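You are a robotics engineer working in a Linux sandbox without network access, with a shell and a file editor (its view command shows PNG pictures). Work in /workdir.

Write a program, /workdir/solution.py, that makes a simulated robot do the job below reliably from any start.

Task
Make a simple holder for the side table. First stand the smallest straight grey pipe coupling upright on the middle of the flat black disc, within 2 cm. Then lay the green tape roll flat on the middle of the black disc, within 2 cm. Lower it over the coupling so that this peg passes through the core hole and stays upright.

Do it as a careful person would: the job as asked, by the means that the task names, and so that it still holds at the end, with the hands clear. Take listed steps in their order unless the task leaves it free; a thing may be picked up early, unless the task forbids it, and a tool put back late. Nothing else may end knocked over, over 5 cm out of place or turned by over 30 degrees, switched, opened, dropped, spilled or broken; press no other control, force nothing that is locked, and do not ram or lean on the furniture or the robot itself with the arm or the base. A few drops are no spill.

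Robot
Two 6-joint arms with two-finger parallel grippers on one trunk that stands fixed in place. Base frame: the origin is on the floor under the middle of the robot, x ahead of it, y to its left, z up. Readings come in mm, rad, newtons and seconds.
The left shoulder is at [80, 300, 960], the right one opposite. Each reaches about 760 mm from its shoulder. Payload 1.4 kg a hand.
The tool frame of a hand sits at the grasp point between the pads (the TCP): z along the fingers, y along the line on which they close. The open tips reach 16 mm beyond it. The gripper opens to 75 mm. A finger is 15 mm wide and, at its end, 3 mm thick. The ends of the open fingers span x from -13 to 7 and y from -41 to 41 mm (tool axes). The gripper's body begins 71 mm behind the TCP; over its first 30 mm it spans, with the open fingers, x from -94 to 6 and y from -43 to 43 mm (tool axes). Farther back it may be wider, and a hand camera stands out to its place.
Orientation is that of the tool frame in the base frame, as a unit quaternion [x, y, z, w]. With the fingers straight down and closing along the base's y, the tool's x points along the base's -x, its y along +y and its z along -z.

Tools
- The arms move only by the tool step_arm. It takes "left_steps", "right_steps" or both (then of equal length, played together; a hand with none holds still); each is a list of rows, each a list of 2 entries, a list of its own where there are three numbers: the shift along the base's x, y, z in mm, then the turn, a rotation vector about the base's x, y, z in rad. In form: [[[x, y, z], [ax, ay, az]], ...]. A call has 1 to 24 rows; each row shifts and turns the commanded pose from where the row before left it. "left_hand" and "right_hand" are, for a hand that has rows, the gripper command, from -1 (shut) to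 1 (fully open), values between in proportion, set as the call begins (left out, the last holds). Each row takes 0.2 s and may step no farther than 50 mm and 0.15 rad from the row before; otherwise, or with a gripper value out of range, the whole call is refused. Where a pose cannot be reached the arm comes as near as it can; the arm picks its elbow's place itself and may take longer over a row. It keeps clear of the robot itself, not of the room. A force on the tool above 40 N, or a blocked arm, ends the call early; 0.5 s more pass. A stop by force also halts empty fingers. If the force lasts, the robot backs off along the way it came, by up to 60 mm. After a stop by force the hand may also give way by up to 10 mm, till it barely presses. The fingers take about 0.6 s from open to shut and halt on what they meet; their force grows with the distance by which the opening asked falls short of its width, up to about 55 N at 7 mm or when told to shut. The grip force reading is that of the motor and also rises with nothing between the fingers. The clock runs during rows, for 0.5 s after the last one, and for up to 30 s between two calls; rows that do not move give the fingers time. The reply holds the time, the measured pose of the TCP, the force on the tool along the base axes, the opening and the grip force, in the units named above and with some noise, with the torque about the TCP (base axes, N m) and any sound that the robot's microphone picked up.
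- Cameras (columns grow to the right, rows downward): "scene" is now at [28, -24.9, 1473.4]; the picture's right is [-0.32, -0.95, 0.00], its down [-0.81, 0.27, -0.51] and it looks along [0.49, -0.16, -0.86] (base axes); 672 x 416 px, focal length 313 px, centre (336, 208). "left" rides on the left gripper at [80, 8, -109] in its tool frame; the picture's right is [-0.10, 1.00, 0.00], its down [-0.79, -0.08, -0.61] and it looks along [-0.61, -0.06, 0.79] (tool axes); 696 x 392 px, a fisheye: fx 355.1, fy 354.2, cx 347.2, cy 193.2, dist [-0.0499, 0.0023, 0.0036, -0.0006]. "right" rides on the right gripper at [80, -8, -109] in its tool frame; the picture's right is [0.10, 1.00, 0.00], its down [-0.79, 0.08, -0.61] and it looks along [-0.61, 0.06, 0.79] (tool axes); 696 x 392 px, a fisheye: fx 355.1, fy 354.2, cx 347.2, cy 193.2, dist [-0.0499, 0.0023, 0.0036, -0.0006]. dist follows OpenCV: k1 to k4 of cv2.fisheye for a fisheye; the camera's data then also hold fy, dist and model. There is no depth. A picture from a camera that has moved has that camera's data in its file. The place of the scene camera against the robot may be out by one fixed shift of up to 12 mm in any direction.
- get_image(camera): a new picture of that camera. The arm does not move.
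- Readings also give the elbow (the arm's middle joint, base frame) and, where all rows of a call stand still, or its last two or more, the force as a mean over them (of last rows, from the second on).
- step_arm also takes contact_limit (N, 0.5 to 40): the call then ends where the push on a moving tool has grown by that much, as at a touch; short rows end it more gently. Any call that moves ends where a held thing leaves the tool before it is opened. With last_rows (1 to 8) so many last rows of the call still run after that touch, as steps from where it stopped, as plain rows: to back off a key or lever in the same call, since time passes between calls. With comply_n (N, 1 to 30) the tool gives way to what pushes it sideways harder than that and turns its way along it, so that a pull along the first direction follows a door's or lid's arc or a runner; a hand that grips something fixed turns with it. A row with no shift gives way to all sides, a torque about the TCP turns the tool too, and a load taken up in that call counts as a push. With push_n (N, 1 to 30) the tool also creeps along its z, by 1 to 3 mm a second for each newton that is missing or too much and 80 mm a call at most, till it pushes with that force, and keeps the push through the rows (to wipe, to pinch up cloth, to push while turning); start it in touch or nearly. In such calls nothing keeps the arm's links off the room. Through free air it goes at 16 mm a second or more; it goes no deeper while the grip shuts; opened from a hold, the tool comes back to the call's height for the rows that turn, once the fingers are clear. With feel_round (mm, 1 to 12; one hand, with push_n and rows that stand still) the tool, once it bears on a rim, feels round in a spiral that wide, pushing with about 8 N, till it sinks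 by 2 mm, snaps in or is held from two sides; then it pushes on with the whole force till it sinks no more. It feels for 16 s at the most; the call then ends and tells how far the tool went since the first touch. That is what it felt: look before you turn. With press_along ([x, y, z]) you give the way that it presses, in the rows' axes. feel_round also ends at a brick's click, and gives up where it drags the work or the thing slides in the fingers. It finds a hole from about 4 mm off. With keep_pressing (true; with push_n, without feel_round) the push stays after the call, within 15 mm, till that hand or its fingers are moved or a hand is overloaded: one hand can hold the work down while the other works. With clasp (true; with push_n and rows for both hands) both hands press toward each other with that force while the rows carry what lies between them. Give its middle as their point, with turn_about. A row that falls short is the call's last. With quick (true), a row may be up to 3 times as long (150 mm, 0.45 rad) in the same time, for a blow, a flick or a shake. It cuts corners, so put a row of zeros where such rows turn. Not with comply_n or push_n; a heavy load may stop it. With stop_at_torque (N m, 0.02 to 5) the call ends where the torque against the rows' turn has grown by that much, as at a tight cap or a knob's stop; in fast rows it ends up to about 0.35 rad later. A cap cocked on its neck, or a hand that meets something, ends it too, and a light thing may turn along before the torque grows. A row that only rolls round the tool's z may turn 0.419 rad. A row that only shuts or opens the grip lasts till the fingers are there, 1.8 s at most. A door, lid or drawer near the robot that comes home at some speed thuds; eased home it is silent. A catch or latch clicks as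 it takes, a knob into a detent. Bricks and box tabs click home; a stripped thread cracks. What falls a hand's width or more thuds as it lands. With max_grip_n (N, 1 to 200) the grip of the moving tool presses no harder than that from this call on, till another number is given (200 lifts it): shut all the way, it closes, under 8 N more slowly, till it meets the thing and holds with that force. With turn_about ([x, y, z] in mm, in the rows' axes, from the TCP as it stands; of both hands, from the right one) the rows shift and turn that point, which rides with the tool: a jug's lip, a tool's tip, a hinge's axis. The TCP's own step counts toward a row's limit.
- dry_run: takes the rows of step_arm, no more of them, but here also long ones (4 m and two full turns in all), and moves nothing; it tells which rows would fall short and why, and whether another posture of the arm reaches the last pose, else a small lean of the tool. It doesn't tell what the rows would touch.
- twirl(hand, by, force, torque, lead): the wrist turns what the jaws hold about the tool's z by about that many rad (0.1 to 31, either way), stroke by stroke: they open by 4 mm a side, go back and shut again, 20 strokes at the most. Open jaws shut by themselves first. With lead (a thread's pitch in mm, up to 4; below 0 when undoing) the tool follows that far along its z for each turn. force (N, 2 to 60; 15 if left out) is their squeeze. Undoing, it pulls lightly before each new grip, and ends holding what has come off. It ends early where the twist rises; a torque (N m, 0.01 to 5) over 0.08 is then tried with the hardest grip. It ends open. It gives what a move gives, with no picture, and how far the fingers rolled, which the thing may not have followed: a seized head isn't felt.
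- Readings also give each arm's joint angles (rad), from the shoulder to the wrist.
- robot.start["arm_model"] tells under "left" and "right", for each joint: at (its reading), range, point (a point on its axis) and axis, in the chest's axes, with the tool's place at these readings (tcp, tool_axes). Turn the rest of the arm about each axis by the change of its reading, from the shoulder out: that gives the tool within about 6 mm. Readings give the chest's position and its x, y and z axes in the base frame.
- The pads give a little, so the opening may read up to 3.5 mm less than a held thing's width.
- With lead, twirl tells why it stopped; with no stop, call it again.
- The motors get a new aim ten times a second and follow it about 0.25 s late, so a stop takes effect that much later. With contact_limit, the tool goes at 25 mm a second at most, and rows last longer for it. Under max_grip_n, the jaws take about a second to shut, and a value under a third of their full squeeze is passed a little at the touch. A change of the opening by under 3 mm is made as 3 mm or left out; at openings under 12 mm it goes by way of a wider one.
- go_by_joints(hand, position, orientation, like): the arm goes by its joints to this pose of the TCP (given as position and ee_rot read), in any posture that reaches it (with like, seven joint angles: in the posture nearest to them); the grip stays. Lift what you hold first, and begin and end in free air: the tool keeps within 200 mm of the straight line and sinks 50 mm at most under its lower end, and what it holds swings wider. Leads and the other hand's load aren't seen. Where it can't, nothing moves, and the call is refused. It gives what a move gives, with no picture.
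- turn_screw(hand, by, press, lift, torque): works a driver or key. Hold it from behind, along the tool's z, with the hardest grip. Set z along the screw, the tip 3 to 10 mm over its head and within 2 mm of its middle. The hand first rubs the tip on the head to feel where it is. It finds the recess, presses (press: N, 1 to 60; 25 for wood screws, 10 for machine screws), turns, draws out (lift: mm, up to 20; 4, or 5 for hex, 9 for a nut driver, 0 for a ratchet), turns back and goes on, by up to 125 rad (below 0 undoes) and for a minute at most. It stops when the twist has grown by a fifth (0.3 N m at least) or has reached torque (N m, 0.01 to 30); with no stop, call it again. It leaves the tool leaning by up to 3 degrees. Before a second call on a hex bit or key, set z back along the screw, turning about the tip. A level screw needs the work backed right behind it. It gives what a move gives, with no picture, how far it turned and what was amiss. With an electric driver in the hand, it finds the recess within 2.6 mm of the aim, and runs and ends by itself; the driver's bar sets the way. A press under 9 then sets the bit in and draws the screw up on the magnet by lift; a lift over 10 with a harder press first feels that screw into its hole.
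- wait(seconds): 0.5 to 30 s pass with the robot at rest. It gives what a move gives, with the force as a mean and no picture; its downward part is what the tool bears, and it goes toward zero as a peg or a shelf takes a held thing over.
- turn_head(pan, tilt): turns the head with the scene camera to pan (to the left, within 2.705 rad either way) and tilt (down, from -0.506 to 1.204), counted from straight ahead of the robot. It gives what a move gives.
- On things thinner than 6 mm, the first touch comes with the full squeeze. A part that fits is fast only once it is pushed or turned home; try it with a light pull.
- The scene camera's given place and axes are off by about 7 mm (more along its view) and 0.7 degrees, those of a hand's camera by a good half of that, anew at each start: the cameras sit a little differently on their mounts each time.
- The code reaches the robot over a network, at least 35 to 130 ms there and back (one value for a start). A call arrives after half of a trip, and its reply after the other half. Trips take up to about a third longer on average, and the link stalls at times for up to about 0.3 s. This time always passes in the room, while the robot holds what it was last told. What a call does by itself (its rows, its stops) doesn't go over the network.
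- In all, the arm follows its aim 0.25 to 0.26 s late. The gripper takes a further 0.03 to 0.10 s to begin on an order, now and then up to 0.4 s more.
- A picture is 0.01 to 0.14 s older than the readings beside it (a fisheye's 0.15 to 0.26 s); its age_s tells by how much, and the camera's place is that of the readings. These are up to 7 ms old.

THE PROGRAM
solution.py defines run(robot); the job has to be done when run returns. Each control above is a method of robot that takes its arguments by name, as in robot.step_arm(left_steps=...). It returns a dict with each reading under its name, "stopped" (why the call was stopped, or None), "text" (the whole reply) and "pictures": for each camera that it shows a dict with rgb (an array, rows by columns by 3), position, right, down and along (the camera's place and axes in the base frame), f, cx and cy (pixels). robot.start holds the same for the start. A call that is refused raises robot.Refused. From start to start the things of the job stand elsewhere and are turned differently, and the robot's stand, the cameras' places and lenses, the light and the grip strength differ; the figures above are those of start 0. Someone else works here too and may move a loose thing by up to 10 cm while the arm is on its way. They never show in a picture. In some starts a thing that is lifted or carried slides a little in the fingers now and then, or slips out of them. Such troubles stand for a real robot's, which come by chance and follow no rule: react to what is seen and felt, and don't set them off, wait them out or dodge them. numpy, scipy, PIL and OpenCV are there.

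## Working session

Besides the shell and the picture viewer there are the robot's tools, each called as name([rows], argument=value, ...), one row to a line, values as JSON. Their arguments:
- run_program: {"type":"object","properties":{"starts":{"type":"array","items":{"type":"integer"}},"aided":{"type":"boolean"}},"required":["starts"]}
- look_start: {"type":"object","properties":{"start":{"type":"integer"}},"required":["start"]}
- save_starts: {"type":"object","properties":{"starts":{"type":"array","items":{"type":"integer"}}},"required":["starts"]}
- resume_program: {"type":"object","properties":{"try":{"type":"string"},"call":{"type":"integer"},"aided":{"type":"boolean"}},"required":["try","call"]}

Start 0 reads:
time: 0.0
left_position: [397.3, 299.0, 885.2]
left_ee_rot: [0.003, 1.0, -0.004, 0.001]
left_contact_force: [0.0, 0.1, 0.2]
left_wrist_torque: [-0.02, 0.01, -0.01]
left_grip_width: 75.0
left_gripper_force: 0.1
left_joint angles: [0.0, 0.466, 0.0, 1.627, 1.047, 1.564, -0.003]
left_elbow: [198.9, 300.0, 1195.9]
right_position: [397.1, -301.0, 884.8]
right_ee_rot: [-0.002, 1.0, 0.004, 0.001]
right_contact_force: [-1.0, -0.5, 0.0]
right_wrist_torque: [0.01, 0.01, 0.0]
right_grip_width: 75.0
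right_gripper_force: 0.0
right_joint angles: [-0.005, 0.468, 0.0, 1.628, 1.045, 1.562, -0.009]
right_elbow: [199.2, -301.0, 1195.9]
chest position: [-0.0, 0.0, 960.0]
chest axes: [[1.0, 0.0, 0.0], [0.0, 1.0, 0.0], [0.0, 0.0, 1.0]]
head pan, tilt: [-0.325, 1.03]
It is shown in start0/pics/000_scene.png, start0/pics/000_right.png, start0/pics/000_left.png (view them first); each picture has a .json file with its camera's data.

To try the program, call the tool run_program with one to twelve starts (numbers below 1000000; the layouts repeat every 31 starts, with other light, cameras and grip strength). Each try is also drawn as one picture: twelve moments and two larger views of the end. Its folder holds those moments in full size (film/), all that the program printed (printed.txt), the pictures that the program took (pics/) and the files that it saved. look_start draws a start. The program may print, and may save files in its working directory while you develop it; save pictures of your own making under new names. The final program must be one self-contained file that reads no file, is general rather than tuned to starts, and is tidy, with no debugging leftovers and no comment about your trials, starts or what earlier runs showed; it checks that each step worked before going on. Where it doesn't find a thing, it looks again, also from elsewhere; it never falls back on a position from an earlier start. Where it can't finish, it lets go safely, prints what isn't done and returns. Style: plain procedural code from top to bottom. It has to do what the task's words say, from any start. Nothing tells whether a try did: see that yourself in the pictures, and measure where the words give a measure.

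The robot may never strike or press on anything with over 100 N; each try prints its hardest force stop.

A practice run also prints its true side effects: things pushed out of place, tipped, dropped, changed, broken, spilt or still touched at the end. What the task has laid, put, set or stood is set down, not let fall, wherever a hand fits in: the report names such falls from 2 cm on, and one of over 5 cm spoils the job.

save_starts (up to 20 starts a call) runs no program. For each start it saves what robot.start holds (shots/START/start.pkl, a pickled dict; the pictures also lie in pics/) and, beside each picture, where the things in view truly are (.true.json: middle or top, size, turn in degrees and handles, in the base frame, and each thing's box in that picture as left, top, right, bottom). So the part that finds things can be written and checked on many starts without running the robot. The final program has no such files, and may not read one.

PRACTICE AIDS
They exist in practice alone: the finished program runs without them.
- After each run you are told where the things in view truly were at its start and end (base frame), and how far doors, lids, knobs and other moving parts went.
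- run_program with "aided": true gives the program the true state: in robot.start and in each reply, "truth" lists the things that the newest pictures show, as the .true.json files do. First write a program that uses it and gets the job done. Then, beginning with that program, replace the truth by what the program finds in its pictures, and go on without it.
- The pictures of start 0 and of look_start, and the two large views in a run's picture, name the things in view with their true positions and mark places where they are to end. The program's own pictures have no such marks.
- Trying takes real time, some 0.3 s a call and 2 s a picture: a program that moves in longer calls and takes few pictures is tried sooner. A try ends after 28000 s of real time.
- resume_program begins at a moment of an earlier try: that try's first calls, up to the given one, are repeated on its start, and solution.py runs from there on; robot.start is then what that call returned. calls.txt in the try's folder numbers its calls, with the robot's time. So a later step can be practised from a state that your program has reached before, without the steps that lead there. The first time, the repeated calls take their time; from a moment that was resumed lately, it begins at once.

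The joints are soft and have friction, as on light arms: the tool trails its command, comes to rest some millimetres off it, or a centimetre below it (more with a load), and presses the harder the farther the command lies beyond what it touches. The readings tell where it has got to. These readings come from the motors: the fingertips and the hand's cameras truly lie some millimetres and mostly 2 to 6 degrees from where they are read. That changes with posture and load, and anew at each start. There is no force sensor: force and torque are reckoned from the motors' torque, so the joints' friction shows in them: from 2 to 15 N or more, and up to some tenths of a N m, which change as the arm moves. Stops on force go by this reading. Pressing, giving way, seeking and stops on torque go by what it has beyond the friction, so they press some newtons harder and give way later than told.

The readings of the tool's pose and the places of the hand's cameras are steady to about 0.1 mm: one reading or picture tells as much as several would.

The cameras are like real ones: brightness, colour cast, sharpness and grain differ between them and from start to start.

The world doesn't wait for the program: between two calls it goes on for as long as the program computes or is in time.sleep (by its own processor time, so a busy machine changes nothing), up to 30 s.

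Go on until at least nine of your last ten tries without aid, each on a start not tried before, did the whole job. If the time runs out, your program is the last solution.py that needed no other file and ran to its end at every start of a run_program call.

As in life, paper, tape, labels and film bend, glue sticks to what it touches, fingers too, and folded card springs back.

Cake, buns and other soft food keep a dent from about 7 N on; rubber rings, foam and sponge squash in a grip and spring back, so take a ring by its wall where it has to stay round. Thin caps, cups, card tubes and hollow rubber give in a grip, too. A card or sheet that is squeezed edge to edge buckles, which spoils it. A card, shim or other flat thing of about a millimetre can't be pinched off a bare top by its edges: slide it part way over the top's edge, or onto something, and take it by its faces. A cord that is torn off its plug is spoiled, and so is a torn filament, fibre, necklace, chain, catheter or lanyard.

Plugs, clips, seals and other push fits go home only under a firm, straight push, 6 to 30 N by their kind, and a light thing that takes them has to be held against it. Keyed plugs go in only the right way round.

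```bash
cd /workdir; ls -laR . | head -50; cat start0/pics/*.json; nproc; python3 -c "import cv2, scipy, numpy; print(cv2.__version__, scipy.__version__, numpy.__version__)"
```

```text
.:
total 16
drwxr-xr-x  4 agent agent 4096 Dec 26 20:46 .
drwxr-xr-x 22 root  root  4096 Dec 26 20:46 ..
drwxr-xr-x  2 agent agent 4096 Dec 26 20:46 pics
drwxr-xr-x  3 agent agent 4096 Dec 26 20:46 start0

./pics:
total 8
drwxr-xr-x 2 agent agent 4096 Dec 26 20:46 .
drwxr-xr-x 4 agent agent 4096 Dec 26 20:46 ..

./start0:
total 12
drwxr-xr-x 3 agent agent 4096 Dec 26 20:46 .
drwxr-xr-x 4 agent agent 4096 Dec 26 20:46 ..
drwxr-xr-x 2 agent agent 4096 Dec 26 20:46 pics

./start0/pics:
total 1008
drwxr-xr-x 2 agent agent   4096 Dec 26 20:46 .
drwxr-xr-x 3 agent agent   4096 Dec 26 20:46 ..
-rw-r--r-- 1 agent agent    274 Jan  1  1970 000_left.json
-rw-r--r-- 1 agent agent 303443 Jan  1  1970 000_left.png
-rw-r--r-- 1 agent agent    272 Jan  1  1970 000_right.json
-rw-r--r-- 1 agent agent 343633 Jan  1  1970 000_right.png
-rw-r--r-- 1 agent agent    195 Jan  1  1970 000_scene.json
-rw-r--r-- 1 agent agent 357066 Jan  1  1970 000_scene.png
{"position": [315.9, 308.3, 994.6], "right": [0.1013, 0.9949, -0.0052], "down": [0.7846, -0.0767, 0.6153], "along": [0.6117, -0.0664, -0.7883], "f": 355.1, "cx": 347.2, "cy": 193.2, "fy": 354.2, "dist": [-0.0499, 0.0023, 0.0036, -0.0006], "model": "fisheye", "age_s": 0.208}{"position": [317.4, -310.2, 994.2], "right": [-0.1011, 0.9948, 0.0092], "down": [0.7846, 0.074, 0.6156], "along": [0.6117, 0.0696, -0.7881], "f": 355.1, "cx": 347.2, "cy": 193.2, "fy": 354.2, "dist": [-0.0499, 0.0023, 0.0036, -0.0006], "model": "fisheye", "age_s": 0.219}{"position": [28.0, -24.9, 1473.4], "right": [-0.3187, -0.9479, 0.0], "down": [-0.8129, 0.2733, -0.5143], "along": [0.4875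, -0.1639, -0.8576], "f": 313.1, "cx": 336.0, "cy": 208.0, "age_s": 0.02}2
4.12.0 1.16.1 2.3.5
```

View /workdir/start0/pics/000_scene.png

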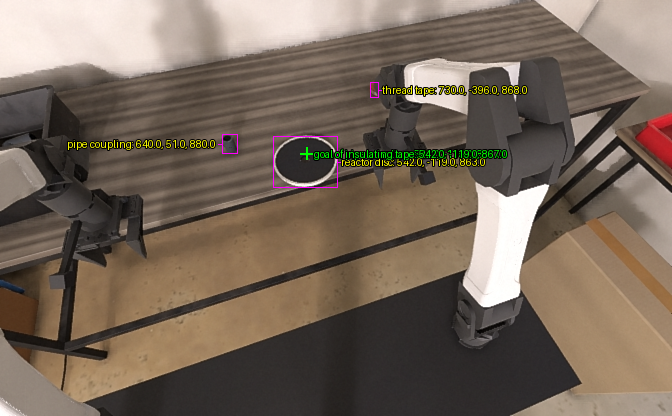

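View /workdir/start0/pics/000_right.png

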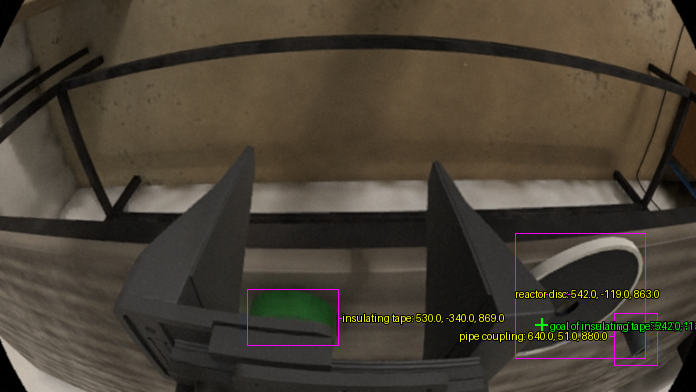

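View /workdir/start0/pics/000_left.png

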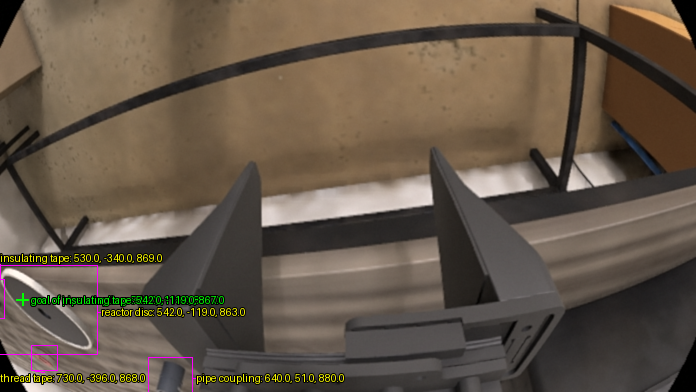

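save_starts(starts=[0,1,2,3,4,5,6,7,8,9,10,11,12,13,14,15,16,17,18,19])

```text
shots/0: start.pkl, pics/000_scene.true.json, pics/000_right.true.json, pics/000_left.true.json
shots/1: start.pkl, pics/000_scene.true.json, pics/000_right.true.json, pics/000_left.true.json
shots/2: start.pkl, pics/000_scene.true.json, pics/000_right.true.json, pics/000_left.true.json
shots/3: start.pkl, pics/000_scene.true.json, pics/000_right.true.json, pics/000_left.true.json
shots/4: start.pkl, pics/000_scene.true.json, pics/000_right.true.json, pics/000_left.true.json
shots/5: start.pkl, pics/000_scene.true.json, pics/000_right.true.json, pics/000_left.true.json
shots/6: start.pkl, pics/000_scene.true.json, pics/000_right.true.json, pics/000_left.true.json
shots/7: start.pkl, pics/000_scene.true.json, pics/000_right.true.json, pics/000_left.true.json
shots/8: start.pkl, pics/000_scene.true.json, pics/000_right.true.json, pics/000_left.true.json
shots/9: start.pkl, pics/000_scene.true.json, pics/000_right.true.json, pics/000_left.true.json
shots/10: start.pkl, pics/000_scene.true.json, pics/000_right.true.json, pics/000_left.true.json
shots/11: start.pkl, pics/000_scene.true.json, pics/000_right.true.json, pics/000_left.true.json
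shots/12: start.pkl, pics/000_scene.true.json, pics/000_right.true.json, pics/000_left.true.json
shots/13: start.pkl, pics/000_scene.true.json, pics/000_right.true.json, pics/000_left.true.json
shots/14: start.pkl, pics/000_scene.true.json, pics/000_right.true.json, pics/000_left.true.json
shots/15: start.pkl, pics/000_scene.true.json, pics/000_right.true.json, pics/000_left.true.json
shots/16: start.pkl, pics/000_scene.true.json, pics/000_right.true.json, pics/000_left.true.json
shots/17: start.pkl, pics/000_scene.true.json, pics/000_right.true.json, pics/000_left.true.json
shots/18: start.pkl, pics/000_scene.true.json, pics/000_right.true.json, pics/000_left.true.json
shots/19: start.pkl, pics/000_scene.true.json, pics/000_right.true.json, pics/000_left.true.json
```

```bash
cd /workdir; ls -R shots/0; cat shots/0/pics/*.true.json; python3 -c "
import pickle
d=pickle.load(open('shots/0/start.pkl','rb'))
for k,v in d.items():
    if k=='pictures':
        for c,p in v.items(): print(c,{a:(b if a!='rgb' else b.shape) for a,b in p.items()})
    else: print(k,repr(v))
"
```

```text
shots/0:
pics
start.pkl

shots/0/pics:
000_left.json
000_left.png
000_left.true.json
000_right.json
000_right.png
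000_right.true.json
000_scene.json
000_scene.png
000_scene.true.json
{"time_s": 0.0, "things": [{"name": "pipe coupling", "centre": [640.0, 51.0, 880.0], "size": [28.0, 27.0, 39.0], "yaw": 164.0, "tilt": 0, "foot_top_z": [860.0, 899.0], "box": [148, 357, 192, 403]}, {"name": "reactor disc", "centre": [542.0, -119.0, 863.0], "size": [150.0, 143.0, 6.0], "yaw": -95.0, "tilt": 0, "foot_top_z": [860.0, 866.0], "box": [-1, 265, 97, 354]}, {"name": "insulating tape", "centre": [530.0, -340.0, 869.0], "size": [62.0, 62.0, 19.0], "yaw": -176.0, "tilt": 0, "foot_top_z": [860.0, 879.0], "box": [-27, 279, 4, 318]}, {"name": "thread tape", "centre": [730.0, -396.0, 868.0], "size": [52.0, 49.0, 16.0], "yaw": -180.0, "tilt": 0, "foot_top_z": [860.0, 876.0], "box": [31, 345, 57, 370]}]}{"time_s": 0.0, "things": [{"name": "pipe coupling", "centre": [640.0, 51.0, 880.0], "size": [28.0, 27.0, 39.0], "yaw": 164.0, "tilt": 0, "foot_top_z": [860.0, 899.0], "box": [614, 313, 657, 365]}, {"name": "reactor disc", "centre": [542.0, -119.0, 863.0], "size": [150.0, 143.0, 6.0], "yaw": -95.0, "tilt": 0, "foot_top_z": [860.0, 866.0], "box": [515, 233, 645, 358]}, {"name": "insulating tape", "centre": [530.0, -340.0, 869.0], "size": [62.0, 62.0, 19.0], "yaw": -176.0, "tilt": 0, "foot_top_z": [860.0, 879.0], "box": [247, 289, 338, 345]}, {"name": "thread tape", "centre": [730.0, -396.0, 868.0], "size": [52.0, 49.0, 16.0], "yaw": -180.0, "tilt": 0, "foot_top_z": [860.0, 876.0]}]}{"time_s": 0.0, "things": [{"name": "pipe coupling", "centre": [640.0, 51.0, 880.0], "size": [28.0, 27.0, 39.0], "yaw": 164.0, "tilt": 0, "foot_top_z": [860.0, 899.0], "box": [222, 134, 237, 153]}, {"name": "reactor disc", "centre": [542.0, -119.0, 863.0], "size": [150.0, 143.0, 6.0], "yaw": -95.0, "tilt": 0, "foot_top_z": [860.0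, 866.0], "box": [273, 136, 337, 187]}, {"name": "insulating tape", "centre": [530.0, -340.0, 869.0], "size": [62.0, 62.0, 19.0], "yaw": -176.0, "tilt": 0, "foot_top_z": [860.0, 879.0]}, {"name": "thread tape", "centre": [730.0, -396.0, 868.0], "size": [52.0, 49.0, 16.0], "yaw": -180.0, "tilt": 0, "foot_top_z": [860.0, 876.0], "box": [370, 82, 378, 97]}]}stopped None
text 'time: 0.0\nleft_position: [397.3, 299.0, 885.2]\nleft_ee_rot: [0.003, 1.0, -0.004, 0.001]\nleft_contact_force: [0.0, 0.1, 0.2]\nleft_wrist_torque: [-0.02, 0.01, -0.01]\nleft_grip_width: 75.0\nleft_gripper_force: 0.1\nleft_joint angles: [0.0, 0.466, 0.0, 1.627, 1.047, 1.564, -0.003]\nleft_elbow: [198.9, 300.0, 1195.9]\nright_position: [397.1, -301.0, 884.8]\nright_ee_rot: [-0.002, 1.0, 0.004, 0.001]\nright_contact_force: [-1.0, -0.5, 0.0]\nright_wrist_torque: [0.01, 0.01, 0.0]\nright_grip_width: 75.0\nright_gripper_force: 0.0\nright_joint angles: [-0.005, 0.468, 0.0, 1.628, 1.045, 1.562, -0.009]\nright_elbow: [199.2, -301.0, 1195.9]\nchest position: [-0.0, 0.0, 960.0]\nchest axes: [[1.0, 0.0, 0.0], [0.0, 1.0, 0.0], [0.0, 0.0, 1.0]]\nhead pan, tilt: [-0.325, 1.03]'
time 0.0
left_position [397.3, 299.0, 885.2]
left_ee_rot [0.003, 1.0, -0.004, 0.001]
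left_contact_force [0.0, 0.1, 0.2]
left_wrist_torque [-0.02, 0.01, -0.01]
left_grip_width 75.0
left_gripper_force 0.1
left_joint angles [0.0, 0.466, 0.0, 1.627, 1.047, 1.564, -0.003]
left_elbow [198.9, 300.0, 1195.9]
right_position [397.1, -301.0, 884.8]
right_ee_rot [-0.002, 1.0, 0.004, 0.001]
right_contact_force [-1.0, -0.5, 0.0]
right_wrist_torque [0.01, 0.01, 0.0]
right_grip_width 75.0
right_gripper_force 0.0
right_joint angles [-0.005, 0.468, 0.0, 1.628, 1.045, 1.562, -0.009]
right_elbow [199.2, -301.0, 1195.9]
chest position [-0.0, 0.0, 960.0]
chest axes [[1.0, 0.0, 0.0], [0.0, 1.0, 0.0], [0.0, 0.0, 1.0]]
head pan, tilt [-0.325, 1.03]
scene {'position': array([  28. ,  -24.9, 1473.4]), 'right': array([-0.3187, -0.9479,  0.    ]), 'down': array([-0.8129,  0.2733, -0.5143]), 'along': array([ 0.4875, -0.1639, -0.8576]), 'f': 313.1, 'cx': 336.0, 'cy': 208.0, 'age_s': 0.02, 'rgb': (416, 672, 3)}
right {'position': array([ 317.4, -310.2,  994.2]), 'right': array([-0.1011,  0.9948,  0.0092]), 'down': array([0.7846, 0.074 , 0.6156]), 'along': array([ 0.6117,  0.0696, -0.7881]), 'f': 355.1, 'cx': 347.2, 'cy': 193.2, 'fy': 354.2, 'dist': array([-0.0499,  0.0023,  0.0036, -0.0006]), 'model': 'fisheye', 'age_s': 0.219, 'rgb': (392, 696, 3)}
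left {'position': array([315.9, 308.3, 994.6]), 'right': array([ 0.1013,  0.9949, -0.0052]), 'down': array([ 0.7846, -0.0767,  0.6153]), 'along': array([ 0.6117, -0.0664, -0.7883]), 'f': 355.1, 'cx': 347.2, 'cy': 193.2, 'fy': 354.2, 'dist': array([-0.0499,  0.0023,  0.0036, -0.0006]), 'model': 'fisheye', 'age_s': 0.208, 'rgb': (392, 696, 3)}
arm_model {'left': {'at': [0.00035, 0.4667, 0.0, 1.62682, 1.0465, 1.56416, -0.00436], 'range': [[-2.58309, 3.01942], [-1.53589, 2.05949], [0.0, 0.0], [0.03491, 3.05433], [-1.53589, 1.53589], [0.03491, 3.10669], [-2.05949, 2.05949]], 'point': [[60.0, 300.0, -40.9], [80.0, 300.0, 0.0], [80.0, 300.0, 0.0], [198.8, 299.9, 235.8], [441.0, 299.9, 165.5], [480.6, 299.9, 91.5], [441.2, 299.6, 56.2]], 'axis': [[0.0, 0.0, -1.0], [0.0003, 1.0, 0.0], [0.0, 0.0, 0.0], [0.0003, 1.0, 0.0], [0.0003, 1.0, 0.0], [1.0, -0.0003, 0.0017], [-0.0017, 0.0067, 1.0]], 'slides': [False, False, False, False, False, False, False], 'tcp': [397.4, 299.0, -74.9], 'tool_axes': [[-1.0, 0.0046, -0.0017], [0.0046, 1.0, -0.0067], [0.0017, -0.0067, -1.0]]}, 'right': {'at': [-0.00576, 0.46705, 0.0, 1.62787, 1.04528, 1.56242, -0.00855], 'range': [[-2.58309, 3.01942], [-1.53589, 2.05949], [0.0, 0.0], [0.03491, 3.05433], [-1.53589, 1.53589], [0.03491, 3.10669], [-2.05949, 2.05949]], 'point': [[60.0, -300.0, -40.9], [80.0, -300.1, 0.0], [80.0, -300.1, 0.0], [198.9, -300.8, 235.7], [441.0, -302.1, 165.1], [480.6, -302.4, 91.1], [441.1, -301.9, 55.8]], 'axis': [[0.0, 0.0, 1.0], [0.0057, 1.0, 0.0], [0.0, 0.0, 0.0], [0.0057, 1.0, 0.0], [0.0057, 1.0, 0.0], [-1.0, 0.0057, -0.0014], [0.0014, 0.0083, -1.0]], 'slides': [False, False, False, False, False, False, False], 'tcp': [397.3, -300.9, -75.3], 'tool_axes': [[-1.0, -0.0028, -0.0014], [-0.0028, 1.0, 0.0083], [0.0014, 0.0083, -1.0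]]}}
```

save_starts(starts=[20,21,22,23,24,25,26,27,28,29,30])

```text
shots/20: start.pkl, pics/000_scene.true.json, pics/000_right.true.json, pics/000_left.true.json
shots/21: start.pkl, pics/000_scene.true.json, pics/000_right.true.json, pics/000_left.true.json
shots/22: start.pkl, pics/000_scene.true.json, pics/000_right.true.json, pics/000_left.true.json
shots/23: start.pkl, pics/000_scene.true.json, pics/000_right.true.json, pics/000_left.true.json
shots/24: start.pkl, pics/000_scene.true.json, pics/000_right.true.json, pics/000_left.true.json
shots/25: start.pkl, pics/000_scene.true.json, pics/000_right.true.json, pics/000_left.true.json
shots/26: start.pkl, pics/000_scene.true.json, pics/000_right.true.json, pics/000_left.true.json
shots/27: start.pkl, pics/000_scene.true.json, pics/000_right.true.json, pics/000_left.true.json
shots/28: start.pkl, pics/000_scene.true.json, pics/000_right.true.json, pics/000_left.true.json
shots/29: start.pkl, pics/000_scene.true.json, pics/000_right.true.json, pics/000_left.true.json
shots/30: start.pkl, pics/000_scene.true.json, pics/000_right.true.json, pics/000_left.true.json
```

```bash
cd /workdir; cat > /tmp/a.py <<'E'
import json,glob,pickle
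import numpy as np, cv2
for s in range(31):
    th={}
    for c in ['scene','left','right']:
        for t in json.load(open(f'shots/{s}/pics/000_{c}.true.json'))['things']:
            th.setdefault((t['name'],tuple(t['centre'])),[t,''])
            if 'box' in t: th[(t['name'],tuple(t['centre']))][1]+=c[0]
    d=pickle.load(open(f'shots/{s}/start.pkl','rb'))
    print(s,d['left_position'],d['right_position'],d['chest position'],d['head pan, tilt'],d['pictures']['scene']['position'],d['pictures']['scene']['f'])
    for k,(t,v) in th.items(): print('    ',t['name'],t['centre'],t['size'],t['yaw'],t['tilt'],t['foot_top_z'],v)
ims=[pickle.load(open(f'shots/{s}/start.pkl','rb'))['pictures']['scene']['rgb'][:,:,::-1].copy() for s in range(31)]
for s,i in enumerate(ims): cv2.putText(i,str(s),(5,25),0,0.8,(0,0,255),2)
ims+= [ims[0]*0]*5
for k in range(4):
    g=ims[k*9:k*9+9]
    cv2.imwrite(f'/tmp/m{k}.png',np.vstack([np.hstack(g[i*3:i*3+3]) for i in range(3)]))
E
python3 /tmp/a.py
```

```text
0 [397.3, 299.0, 885.2] [397.1, -301.0, 884.8] [-0.0, 0.0, 960.0] [-0.325, 1.03] [  28.   -24.9 1473.4] 313.1
     pipe coupling [640.0, 51.0, 880.0] [28.0, 27.0, 39.0] 164.0 0 [860.0, 899.0] slr
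     reactor disc [542.0, -119.0, 863.0] [150.0, 143.0, 6.0] -95.0 0 [860.0, 866.0] slr
     insulating tape [530.0, -340.0, 869.0] [62.0, 62.0, 19.0] -176.0 0 [860.0, 879.0] lr
     thread tape [730.0, -396.0, 868.0] [52.0, 49.0, 16.0] -180.0 0 [860.0, 876.0] sl
1 [397.0, 300.2, 888.8] [396.6, -300.2, 887.1] [-0.1, -0.1, 960.1] [-0.045, 0.855] [  45.1   -4.1 1488.3] 264.1
     pipe coupling [583.0, 218.0, 880.0] [28.0, 27.0, 39.0] -79.0 0 [860.0, 899.0] slr
     reactor disc [687.0, -82.0, 863.0] [150.0, 143.0, 6.0] 97.0 0 [860.0, 866.0] slr
     insulating tape [630.0, -377.0, 869.0] [62.0, 62.0, 19.0] -43.0 0 [860.0, 879.0] sl
     thread tape [730.0, -336.0, 868.0] [52.0, 49.0, 16.0] -180.0 0 [860.0, 876.0] sl
2 [399.2, 300.3, 884.8] [393.8, -299.8, 884.4] [-0.0, -0.0, 960.0] [-0.213, 0.867] [  42.3  -19.1 1487.2] 264.1
     pipe coupling [635.0, 209.0, 880.0] [28.0, 27.0, 39.0] -144.0 0 [860.0, 899.0] sr
     reactor disc [646.0, 67.0, 863.0] [150.0, 143.0, 6.0] -100.0 0 [860.0, 866.0] slr
     insulating tape [538.0, -100.0, 869.0] [62.0, 62.0, 19.0] -35.0 0 [860.0, 879.0] slr
     thread tape [730.0, -167.0, 868.0] [52.0, 49.0, 16.0] -180.0 0 [860.0, 876.0] sl
3 [392.9, 297.3, 889.5] [398.6, -300.6, 884.9] [0.1, -0.1, 960.0] [-0.195, 0.738] [  50.4  -19.2 1499.3] 327.5
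     pipe coupling [559.0, 143.0, 880.0] [28.0, 27.0, 39.0] -121.0 0 [860.0, 899.0] sr
     reactor disc [715.0, -154.0, 863.0] [150.0, 143.0, 6.0] 1.0 0 [860.0, 866.0] slr
     insulating tape [724.0, -284.0, 869.0] [62.0, 62.0, 19.0] 28.0 0 [860.0, 879.0] sl
     thread tape [730.0, -422.0, 868.0] [52.0, 49.0, 16.0] -180.0 0 [860.0, 876.0] l
     parts tray [720.0, 570.0, 915.0] [300.0, 400.0, 110.0] -177.0 0 [860.0, 970.0] slr
     pipe elbow [786.0, 495.0, 883.0] [68.0, 68.0, 38.0] -167.0 0 [864.0, 902.0] s
     pipe coupling [691.0, 629.0, 892.0] [40.0, 38.0, 56.0] -176.0 0 [864.0, 920.0] s
4 [396.7, 297.7, 886.1] [396.7, -297.6, 884.1] [0.1, -0.0, 959.8] [0.374, 0.983] [  30.3   30.  1477.2] 302.1
     pipe coupling [573.0, 306.0, 880.0] [28.0, 27.0, 39.0] 147.0 0 [860.0, 899.0] slr
     reactor disc [674.0, 149.0, 863.0] [150.0, 143.0, 6.0] 2.0 0 [860.0, 866.0] slr
     insulating tape [519.0, -66.0, 869.0] [62.0, 62.0, 19.0] 144.0 0 [860.0, 879.0] slr
     thread tape [730.0, -179.0, 868.0] [52.0, 49.0, 16.0] -180.0 0 [860.0, 876.0] sl
     parts tray [720.0, 570.0, 915.0] [300.0, 400.0, 110.0] -177.0 0 [860.0, 970.0] slr
     pipe elbow [786.0, 495.0, 883.0] [68.0, 68.0, 38.0] -167.0 0 [864.0, 902.0] s
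     pipe coupling [691.0, 629.0, 892.0] [40.0, 38.0, 56.0] -176.0 0 [864.0, 920.0] s
5 [230.8, 610.6, 882.7] [398.6, -300.3, 884.5] [-0.1, 0.1, 960.0] [0.599, 0.771] [  33.6   54.4 1496.2] 283.6
     pipe coupling [544.0, 370.0, 880.0] [28.0, 27.0, 39.0] -82.0 0 [860.0, 899.0] sl
     reactor disc [703.0, 285.0, 863.0] [150.0, 143.0, 6.0] -145.0 0 [860.0, 866.0] slr
     insulating tape [653.0, 79.0, 869.0] [62.0, 62.0, 19.0] 79.0 0 [860.0, 879.0] slr
     thread tape [730.0, -35.0, 868.0] [52.0, 49.0, 16.0] -180.0 0 [860.0, 876.0] slr
6 [393.3, 301.0, 889.8] [397.2, -300.1, 884.5] [0.1, 0.0, 959.8] [-0.178, 0.627] [  56.2  -18.5 1510.6] 265.8
     pipe coupling [623.0, 276.0, 880.0] [28.0, 27.0, 39.0] -45.0 0 [860.0, 899.0] sr
     reactor disc [581.0, 79.0, 863.0] [150.0, 143.0, 6.0] 1.0 0 [860.0, 866.0] slr
     insulating tape [710.0, -96.0, 869.0] [62.0, 62.0, 19.0] -63.0 0 [860.0, 879.0] slr
     thread tape [730.0, -187.0, 868.0] [52.0, 49.0, 16.0] -180.0 0 [860.0, 876.0] sl
     parts tray [720.0, 570.0, 915.0] [300.0, 400.0, 110.0] -177.0 0 [860.0, 970.0] slr
     pipe elbow [786.0, 495.0, 883.0] [68.0, 68.0, 38.0] -167.0 0 [864.0, 902.0] s
     pipe coupling [691.0, 629.0, 892.0] [40.0, 38.0, 56.0] -176.0 0 [864.0, 920.0] s
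7 [396.5, 302.4, 885.4] [397.2, -299.1, 884.4] [0.2, 0.1, 960.0] [-0.297, 0.874] [  40.   -26.4 1486.6] 339.0
     pipe coupling [535.0, 165.0, 880.0] [28.0, 27.0, 39.0] -12.0 0 [860.0, 899.0] sr
     reactor disc [687.0, 106.0, 863.0] [150.0, 143.0, 6.0] -24.0 0 [860.0, 866.0] slr
     insulating tape [595.0, -234.0, 869.0] [62.0, 62.0, 19.0] -49.0 0 [860.0, 879.0] slr
     thread tape [730.0, -203.0, 868.0] [52.0, 49.0, 16.0] -180.0 0 [860.0, 876.0] sl
8 [397.1, 300.7, 885.7] [397.9, -303.0, 884.6] [-0.1, -0.1, 959.9] [-0.066, 0.862] [  44.4   -6.1 1487.6] 333.3
     pipe coupling [697.0, 205.0, 880.0] [28.0, 27.0, 39.0] -166.0 0 [860.0, 899.0] sr
     reactor disc [631.0, 67.0, 863.0] [150.0, 143.0, 6.0] 136.0 0 [860.0, 866.0] slr
     insulating tape [585.0, -229.0, 869.0] [62.0, 62.0, 19.0] -128.0 0 [860.0, 879.0] slr
     thread tape [706.0, -250.0, 868.0] [52.0, 49.0, 16.0] -180.0 0 [860.0, 876.0] sl
9 [393.2, 298.1, 888.9] [398.4, -302.8, 884.4] [0.1, 0.1, 959.9] [-0.421, 0.848] [  37.6  -37.5 1489. ] 255.6
     pipe coupling [603.0, 124.0, 880.0] [28.0, 27.0, 39.0] 43.0 0 [860.0, 899.0] slr
     reactor disc [718.0, -30.0, 863.0] [150.0, 143.0, 6.0] 168.0 0 [860.0, 866.0] slr
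     insulating tape [552.0, -197.0, 869.0] [62.0, 62.0, 19.0] 22.0 0 [860.0, 879.0] sl
     thread tape [730.0, -375.0, 868.0] [52.0, 49.0, 16.0] -180.0 0 [860.0, 876.0] sl
10 [397.1, 300.7, 884.8] [397.1, -302.2, 884.4] [0.1, -0.1, 959.9] [-0.005, 1.035] [ 3.1800e+01 -5.0000e-01  1.4731e+03] 278.2
     pipe coupling [587.0, 255.0, 880.0] [28.0, 27.0, 39.0] -156.0 0 [860.0, 899.0] slr
     reactor disc [647.0, 79.0, 863.0] [150.0, 143.0, 6.0] 119.0 0 [860.0, 866.0] slr
     insulating tape [681.0, -161.0, 869.0] [62.0, 62.0, 19.0] -17.0 0 [860.0, 879.0] sl
     thread tape [708.0, -250.0, 868.0] [52.0, 49.0, 16.0] -180.0 0 [860.0, 876.0] sl
11 [397.3, 296.8, 885.1] [399.4, -300.6, 885.0] [0.1, -0.1, 960.0] [-0.517, 1.044] [  21.   -38.  1472.4] 277.7
     pipe coupling [523.0, 45.0, 880.0] [28.0, 27.0, 39.0] 102.0 0 [860.0, 899.0] slr
     reactor disc [747.0, -164.0, 863.0] [150.0, 143.0, 6.0] -150.0 0 [860.0, 866.0] slr
     insulating tape [520.0, -214.0, 869.0] [62.0, 62.0, 19.0] 156.0 0 [860.0, 879.0] slr
     thread tape [730.0, -387.0, 868.0] [52.0, 49.0, 16.0] -180.0 0 [860.0, 876.0] l
     parts tray [720.0, 570.0, 915.0] [300.0, 400.0, 110.0] -177.0 0 [860.0, 970.0] slr
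     pipe elbow [786.0, 495.0, 883.0] [68.0, 68.0, 38.0] -167.0 0 [864.0, 902.0] s
12 [397.5, 302.4, 885.4] [397.7, -302.6, 884.5] [-0.0, 0.0, 960.1] [-0.131, 0.703] [  53.4  -13.1 1502.9] 285.4
     pipe coupling [670.0, 65.0, 880.0] [28.0, 27.0, 39.0] -141.0 0 [860.0, 899.0] slr
     reactor disc [572.0, -112.0, 863.0] [150.0, 143.0, 6.0] -111.0 0 [860.0, 866.0] slr
     insulating tape [559.0, -329.0, 869.0] [62.0, 62.0, 19.0] -175.0 0 [860.0, 879.0] slr
     thread tape [730.0, -446.0, 868.0] [52.0, 49.0, 16.0] -180.0 0 [860.0, 876.0] l
13 [398.7, 298.7, 885.5] [397.2, -299.8, 884.1] [0.0, 0.1, 960.1] [0.169, 0.862] [  43.4   15.4 1487.7] 288.3
     pipe coupling [531.0, 155.0, 880.0] [28.0, 27.0, 39.0] -125.0 0 [860.0, 899.0] slr
     reactor disc [732.0, 94.0, 863.0] [150.0, 143.0, 6.0] -108.0 0 [860.0, 866.0] slr
     insulating tape [572.0, -263.0, 869.0] [62.0, 62.0, 19.0] -118.0 0 [860.0, 879.0] slr
     thread tape [730.0, -250.0, 868.0] [52.0, 49.0, 16.0] -180.0 0 [860.0, 876.0] sl
     parts tray [720.0, 520.0, 915.0] [300.0, 400.0, 110.0] -177.0 0 [860.0, 970.0] slr
     pipe coupling [691.0, 579.0, 892.0] [40.0, 38.0, 56.0] -176.0 0 [864.0, 920.0] s
     pipe elbow [786.0, 445.0, 883.0] [68.0, 68.0, 38.0] -167.0 0 [864.0, 902.0] s
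14 [256.1, 590.7, 894.2] [399.1, -303.0, 884.6] [0.1, -0.0, 959.9] [0.0, 1.004] [ 3.4300e+01 -1.0000e-01  1.4755e+03] 253.7
     pipe coupling [649.0, 377.0, 880.0] [28.0, 27.0, 39.0] 166.0 0 [860.0, 899.0] slr
     reactor disc [741.0, 180.0, 863.0] [150.0, 143.0, 6.0] -167.0 0 [860.0, 866.0] slr
     insulating tape [603.0, -3.0, 869.0] [62.0, 62.0, 19.0] -150.0 0 [860.0, 879.0] slr
     thread tape [730.0, -61.0, 868.0] [52.0, 49.0, 16.0] -180.0 0 [860.0, 876.0] slr
15 [399.1, 299.0, 885.6] [393.2, -302.5, 884.3] [0.1, -0.1, 960.2] [-0.45, 0.82] [  38.   -40.6 1491.4] 313.1
     pipe coupling [604.0, 56.0, 880.0] [28.0, 27.0, 39.0] -7.0 0 [860.0, 899.0] slr
     reactor disc [706.0, -108.0, 863.0] [150.0, 143.0, 6.0] -139.0 0 [860.0, 866.0] slr
     insulating tape [686.0, -353.0, 869.0] [62.0, 62.0, 19.0] -154.0 0 [860.0, 879.0] sl
     thread tape [780.0, -384.0, 868.0] [52.0, 49.0, 16.0] -180.0 0 [860.0, 876.0] sl
16 [393.6, 298.6, 888.7] [397.9, -299.5, 884.6] [-0.1, 0.0, 960.0] [0.236, 0.887] [  40.5   20.7 1485.5] 315.7
     pipe coupling [532.0, 168.0, 880.0] [28.0, 27.0, 39.0] -66.0 0 [860.0, 899.0] sr
     reactor disc [685.0, 73.0, 863.0] [150.0, 143.0, 6.0] -95.0 0 [860.0, 866.0] slr
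     insulating tape [572.0, -81.0, 869.0] [62.0, 62.0, 19.0] -134.0 0 [860.0, 879.0] slr
     thread tape [683.0, -250.0, 868.0] [52.0, 49.0, 16.0] -180.0 0 [860.0, 876.0] sl
17 [399.2, 300.4, 885.8] [397.4, -303.0, 884.6] [0.0, 0.1, 960.1] [0.183, 0.747] [  50.2   17.9 1498.5] 258.0
     pipe coupling [592.0, 325.0, 880.0] [28.0, 27.0, 39.0] 16.0 0 [860.0, 899.0] sr
     reactor disc [643.0, 150.0, 863.0] [150.0, 143.0, 6.0] 83.0 0 [860.0, 866.0] slr
     insulating tape [555.0, -111.0, 869.0] [62.0, 62.0, 19.0] -127.0 0 [860.0, 879.0] slr
     thread tape [730.0, -151.0, 868.0] [52.0, 49.0, 16.0] -180.0 0 [860.0, 876.0] sl
18 [398.8, 299.9, 885.8] [398.0, -300.6, 884.6] [-0.3, 0.0, 960.0] [0.197, 0.785] [  47.7   18.7 1494.8] 260.8
     pipe coupling [544.0, 145.0, 880.0] [28.0, 27.0, 39.0] -34.0 0 [860.0, 899.0] slr
     reactor disc [735.0, 75.0, 863.0] [150.0, 143.0, 6.0] -3.0 0 [860.0, 866.0] slr
     insulating tape [563.0, -114.0, 869.0] [62.0, 62.0, 19.0] -12.0 0 [860.0, 879.0] slr
     thread tape [772.0, -200.0, 868.0] [52.0, 49.0, 16.0] -180.0 0 [860.0, 876.0] sl
19 [234.9, 608.3, 882.7] [397.7, -301.6, 883.4] [0.0, 0.1, 960.2] [0.569, 1.009] [  21.3   43.1 1475.2] 319.0
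     pipe coupling [573.0, 409.0, 880.0] [28.0, 27.0, 39.0] -57.0 0 [860.0, 899.0] slr
     reactor disc [575.0, 172.0, 863.0] [150.0, 143.0, 6.0] 174.0 0 [860.0, 866.0] slr
     insulating tape [516.0, 33.0, 869.0] [62.0, 62.0, 19.0] -91.0 0 [860.0, 879.0] slr
     thread tape [730.0, -120.0, 868.0] [52.0, 49.0, 16.0] -180.0 0 [860.0, 876.0] slr
20 [397.9, 300.0, 885.4] [397.3, -299.3, 884.2] [0.0, -0.0, 960.1] [0.047, 0.78] [  49.8    4.5 1495.2] 256.4
     pipe coupling [512.0, 228.0, 880.0] [28.0, 27.0, 39.0] -172.0 0 [860.0, 899.0] slr
     reactor disc [719.0, 47.0, 863.0] [150.0, 143.0, 6.0] -165.0 0 [860.0, 866.0] slr
     insulating tape [560.0, -251.0, 869.0] [62.0, 62.0, 19.0] 76.0 0 [860.0, 879.0] slr
     thread tape [730.0, -322.0, 868.0] [52.0, 49.0, 16.0] -180.0 0 [860.0, 876.0] sl
21 [261.9, 592.7, 881.3] [393.6, -298.0, 884.3] [0.1, 0.1, 959.9] [-0.072, 0.682] [  55.    -7.3 1505. ] 344.2
     pipe coupling [669.0, 362.0, 880.0] [28.0, 27.0, 39.0] -68.0 0 [860.0, 899.0] slr
     reactor disc [620.0, 214.0, 863.0] [150.0, 143.0, 6.0] 59.0 0 [860.0, 866.0] slr
     insulating tape [550.0, -81.0, 869.0] [62.0, 62.0, 19.0] 92.0 0 [860.0, 879.0] slr
     thread tape [730.0, -69.0, 868.0] [52.0, 49.0, 16.0] -180.0 0 [860.0, 876.0] sl
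     pipe coupling [691.0, 679.0, 892.0] [40.0, 38.0, 56.0] -176.0 0 [864.0, 920.0] s
22 [397.4, 300.3, 885.4] [397.9, -302.7, 884.5] [-0.0, -0.1, 960.0] [0.127, 1.005] [  33.5   10.2 1475.3] 282.5
     pipe coupling [603.0, 133.0, 880.0] [28.0, 27.0, 39.0] -9.0 0 [860.0, 899.0] slr
     reactor disc [597.0, -73.0, 863.0] [150.0, 143.0, 6.0] 37.0 0 [860.0, 866.0] slr
     insulating tape [574.0, -316.0, 869.0] [62.0, 62.0, 19.0] -124.0 0 [860.0, 879.0] sl
     thread tape [730.0, -342.0, 868.0] [52.0, 49.0, 16.0] -180.0 0 [860.0, 876.0] sl
     parts tray [720.0, 570.0, 915.0] [300.0, 400.0, 110.0] -177.0 0 [860.0, 970.0] slr
     pipe elbow [786.0, 495.0, 883.0] [68.0, 68.0, 38.0] -167.0 0 [864.0, 902.0] s
     pipe coupling [691.0, 629.0, 892.0] [40.0, 38.0, 56.0] -176.0 0 [864.0, 920.0] s
23 [397.0, 301.8, 884.3] [398.9, -302.3, 884.2] [0.1, 0.1, 960.0] [0.115, 0.623] [  57.3   12.  1511. ] 309.6
     pipe coupling [602.0, 368.0, 880.0] [28.0, 27.0, 39.0] -56.0 0 [860.0, 899.0] sr
     reactor disc [630.0, 181.0, 863.0] [150.0, 143.0, 6.0] 108.0 0 [860.0, 866.0] slr
     insulating tape [592.0, -20.0, 869.0] [62.0, 62.0, 19.0] -178.0 0 [860.0, 879.0] slr
     thread tape [730.0, -76.0, 868.0] [52.0, 49.0, 16.0] -180.0 0 [860.0, 876.0] slr
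24 [267.7, 588.3, 886.1] [398.1, -300.0, 883.2] [0.0, 0.1, 960.1] [0.25, 0.745] [  48.9   24.1 1498.6] 291.6
     pipe coupling [556.0, 324.0, 880.0] [28.0, 27.0, 39.0] 146.0 0 [860.0, 899.0] slr
     reactor disc [606.0, 187.0, 863.0] [150.0, 143.0, 6.0] 8.0 0 [860.0, 866.0] slr
     insulating tape [687.0, -56.0, 869.0] [62.0, 62.0, 19.0] 7.0 0 [860.0, 879.0] slr
     thread tape [773.0, -200.0, 868.0] [52.0, 49.0, 16.0] -180.0 0 [860.0, 876.0] sl
     pipe coupling [691.0, 729.0, 892.0] [40.0, 38.0, 56.0] -176.0 0 [864.0, 920.0] s
25 [393.7, 299.9, 887.2] [397.7, -299.6, 884.7] [0.1, -0.0, 959.9] [0.068, 0.745] [  51.7    6.6 1498.6] 316.1
     pipe coupling [662.0, 281.0, 880.0] [28.0, 27.0, 39.0] 118.0 0 [860.0, 899.0] sr
     reactor disc [661.0, -56.0, 863.0] [150.0, 143.0, 6.0] 101.0 0 [860.0, 866.0] slr
     insulating tape [587.0, -248.0, 869.0] [62.0, 62.0, 19.0] 130.0 0 [860.0, 879.0] slr
     thread tape [730.0, -211.0, 868.0] [52.0, 49.0, 16.0] -180.0 0 [860.0, 876.0] sl
26 [397.8, 302.2, 884.9] [398.2, -302.4, 884.3] [0.1, 0.0, 960.0] [-0.265, 1.011] [  31.   -20.8 1475. ] 286.4
     pipe coupling [535.0, 159.0, 880.0] [28.0, 27.0, 39.0] 98.0 0 [860.0, 899.0] slr
     reactor disc [652.0, 68.0, 863.0] [150.0, 143.0, 6.0] 80.0 0 [860.0, 866.0] slr
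     insulating tape [715.0, -69.0, 869.0] [62.0, 62.0, 19.0] -175.0 0 [860.0, 879.0] slr
     thread tape [730.0, -175.0, 868.0] [52.0, 49.0, 16.0] -180.0 0 [860.0, 876.0] sl
     parts tray [720.0, 570.0, 915.0] [300.0, 400.0, 110.0] -177.0 0 [860.0, 970.0] slr
     pipe elbow [786.0, 495.0, 883.0] [68.0, 68.0, 38.0] -167.0 0 [864.0, 902.0] s
     pipe coupling [691.0, 629.0, 892.0] [40.0, 38.0, 56.0] -176.0 0 [864.0, 920.0] s
27 [397.9, 300.8, 884.4] [396.9, -302.9, 884.2] [-0.1, 0.1, 960.0] [-0.394, 0.806] [  41.1  -36.4 1492.8] 253.1
     pipe coupling [594.0, 135.0, 880.0] [28.0, 27.0, 39.0] 85.0 0 [860.0, 899.0] slr
     reactor disc [574.0, -96.0, 863.0] [150.0, 143.0, 6.0] -42.0 0 [860.0, 866.0] slr
     insulating tape [698.0, -254.0, 869.0] [62.0, 62.0, 19.0] 28.0 0 [860.0, 879.0] sl
     thread tape [730.0, -367.0, 868.0] [52.0, 49.0, 16.0] -180.0 0 [860.0, 876.0] sl
     parts tray [720.0, 570.0, 915.0] [300.0, 400.0, 110.0] -177.0 0 [860.0, 970.0] slr
     pipe elbow [786.0, 495.0, 883.0] [68.0, 68.0, 38.0] -167.0 0 [864.0, 902.0] s
     pipe coupling [691.0, 629.0, 892.0] [40.0, 38.0, 56.0] -176.0 0 [864.0, 920.0] s
28 [398.3, 299.1, 885.2] [394.7, -299.7, 884.3] [-0.1, -0.1, 960.0] [0.124, 0.948] [  37.9   10.5 1480.1] 313.9
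     pipe coupling [571.0, 259.0, 880.0] [28.0, 27.0, 39.0] -179.0 0 [860.0, 899.0] slr
     reactor disc [654.0, 86.0, 863.0] [150.0, 143.0, 6.0] -19.0 0 [860.0, 866.0] slr
     insulating tape [618.0, -233.0, 869.0] [62.0, 62.0, 19.0] -100.0 0 [860.0, 879.0] sl
     thread tape [780.0, -199.0, 868.0] [52.0, 49.0, 16.0] -180.0 0 [860.0, 876.0] sl
29 [396.5, 297.7, 884.9] [396.7, -302.9, 884.6] [-0.0, 0.1, 960.0] [-0.419, 0.813] [  39.8  -38.1 1492.2] 255.5
     pipe coupling [644.0, 126.0, 880.0] [28.0, 27.0, 39.0] -16.0 0 [860.0, 899.0] sr
     reactor disc [758.0, -104.0, 863.0] [150.0, 143.0, 6.0] 127.0 0 [860.0, 866.0] slr
     insulating tape [585.0, -334.0, 869.0] [62.0, 62.0, 19.0] 173.0 0 [860.0, 879.0] sl
     thread tape [730.0, -352.0, 868.0] [52.0, 49.0, 16.0] -180.0 0 [860.0, 876.0] sl
30 [397.9, 297.9, 885.6] [398.4, -299.7, 884.5] [0.1, -0.1, 959.9] [0.002, 0.677] [5.5600e+01 2.0000e-01 1.5055e+03] 268.7
     pipe coupling [661.0, 253.0, 880.0] [28.0, 27.0, 39.0] 8.0 0 [860.0, 899.0] sr
     reactor disc [558.0, -5.0, 863.0] [150.0, 143.0, 6.0] -118.0 0 [860.0, 866.0] slr
     insulating tape [592.0, -253.0, 869.0] [62.0, 62.0, 19.0] -127.0 0 [860.0, 879.0] slr
     thread tape [761.0, -250.0, 868.0] [52.0, 49.0, 16.0] -180.0 0 [860.0, 876.0] sl
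```

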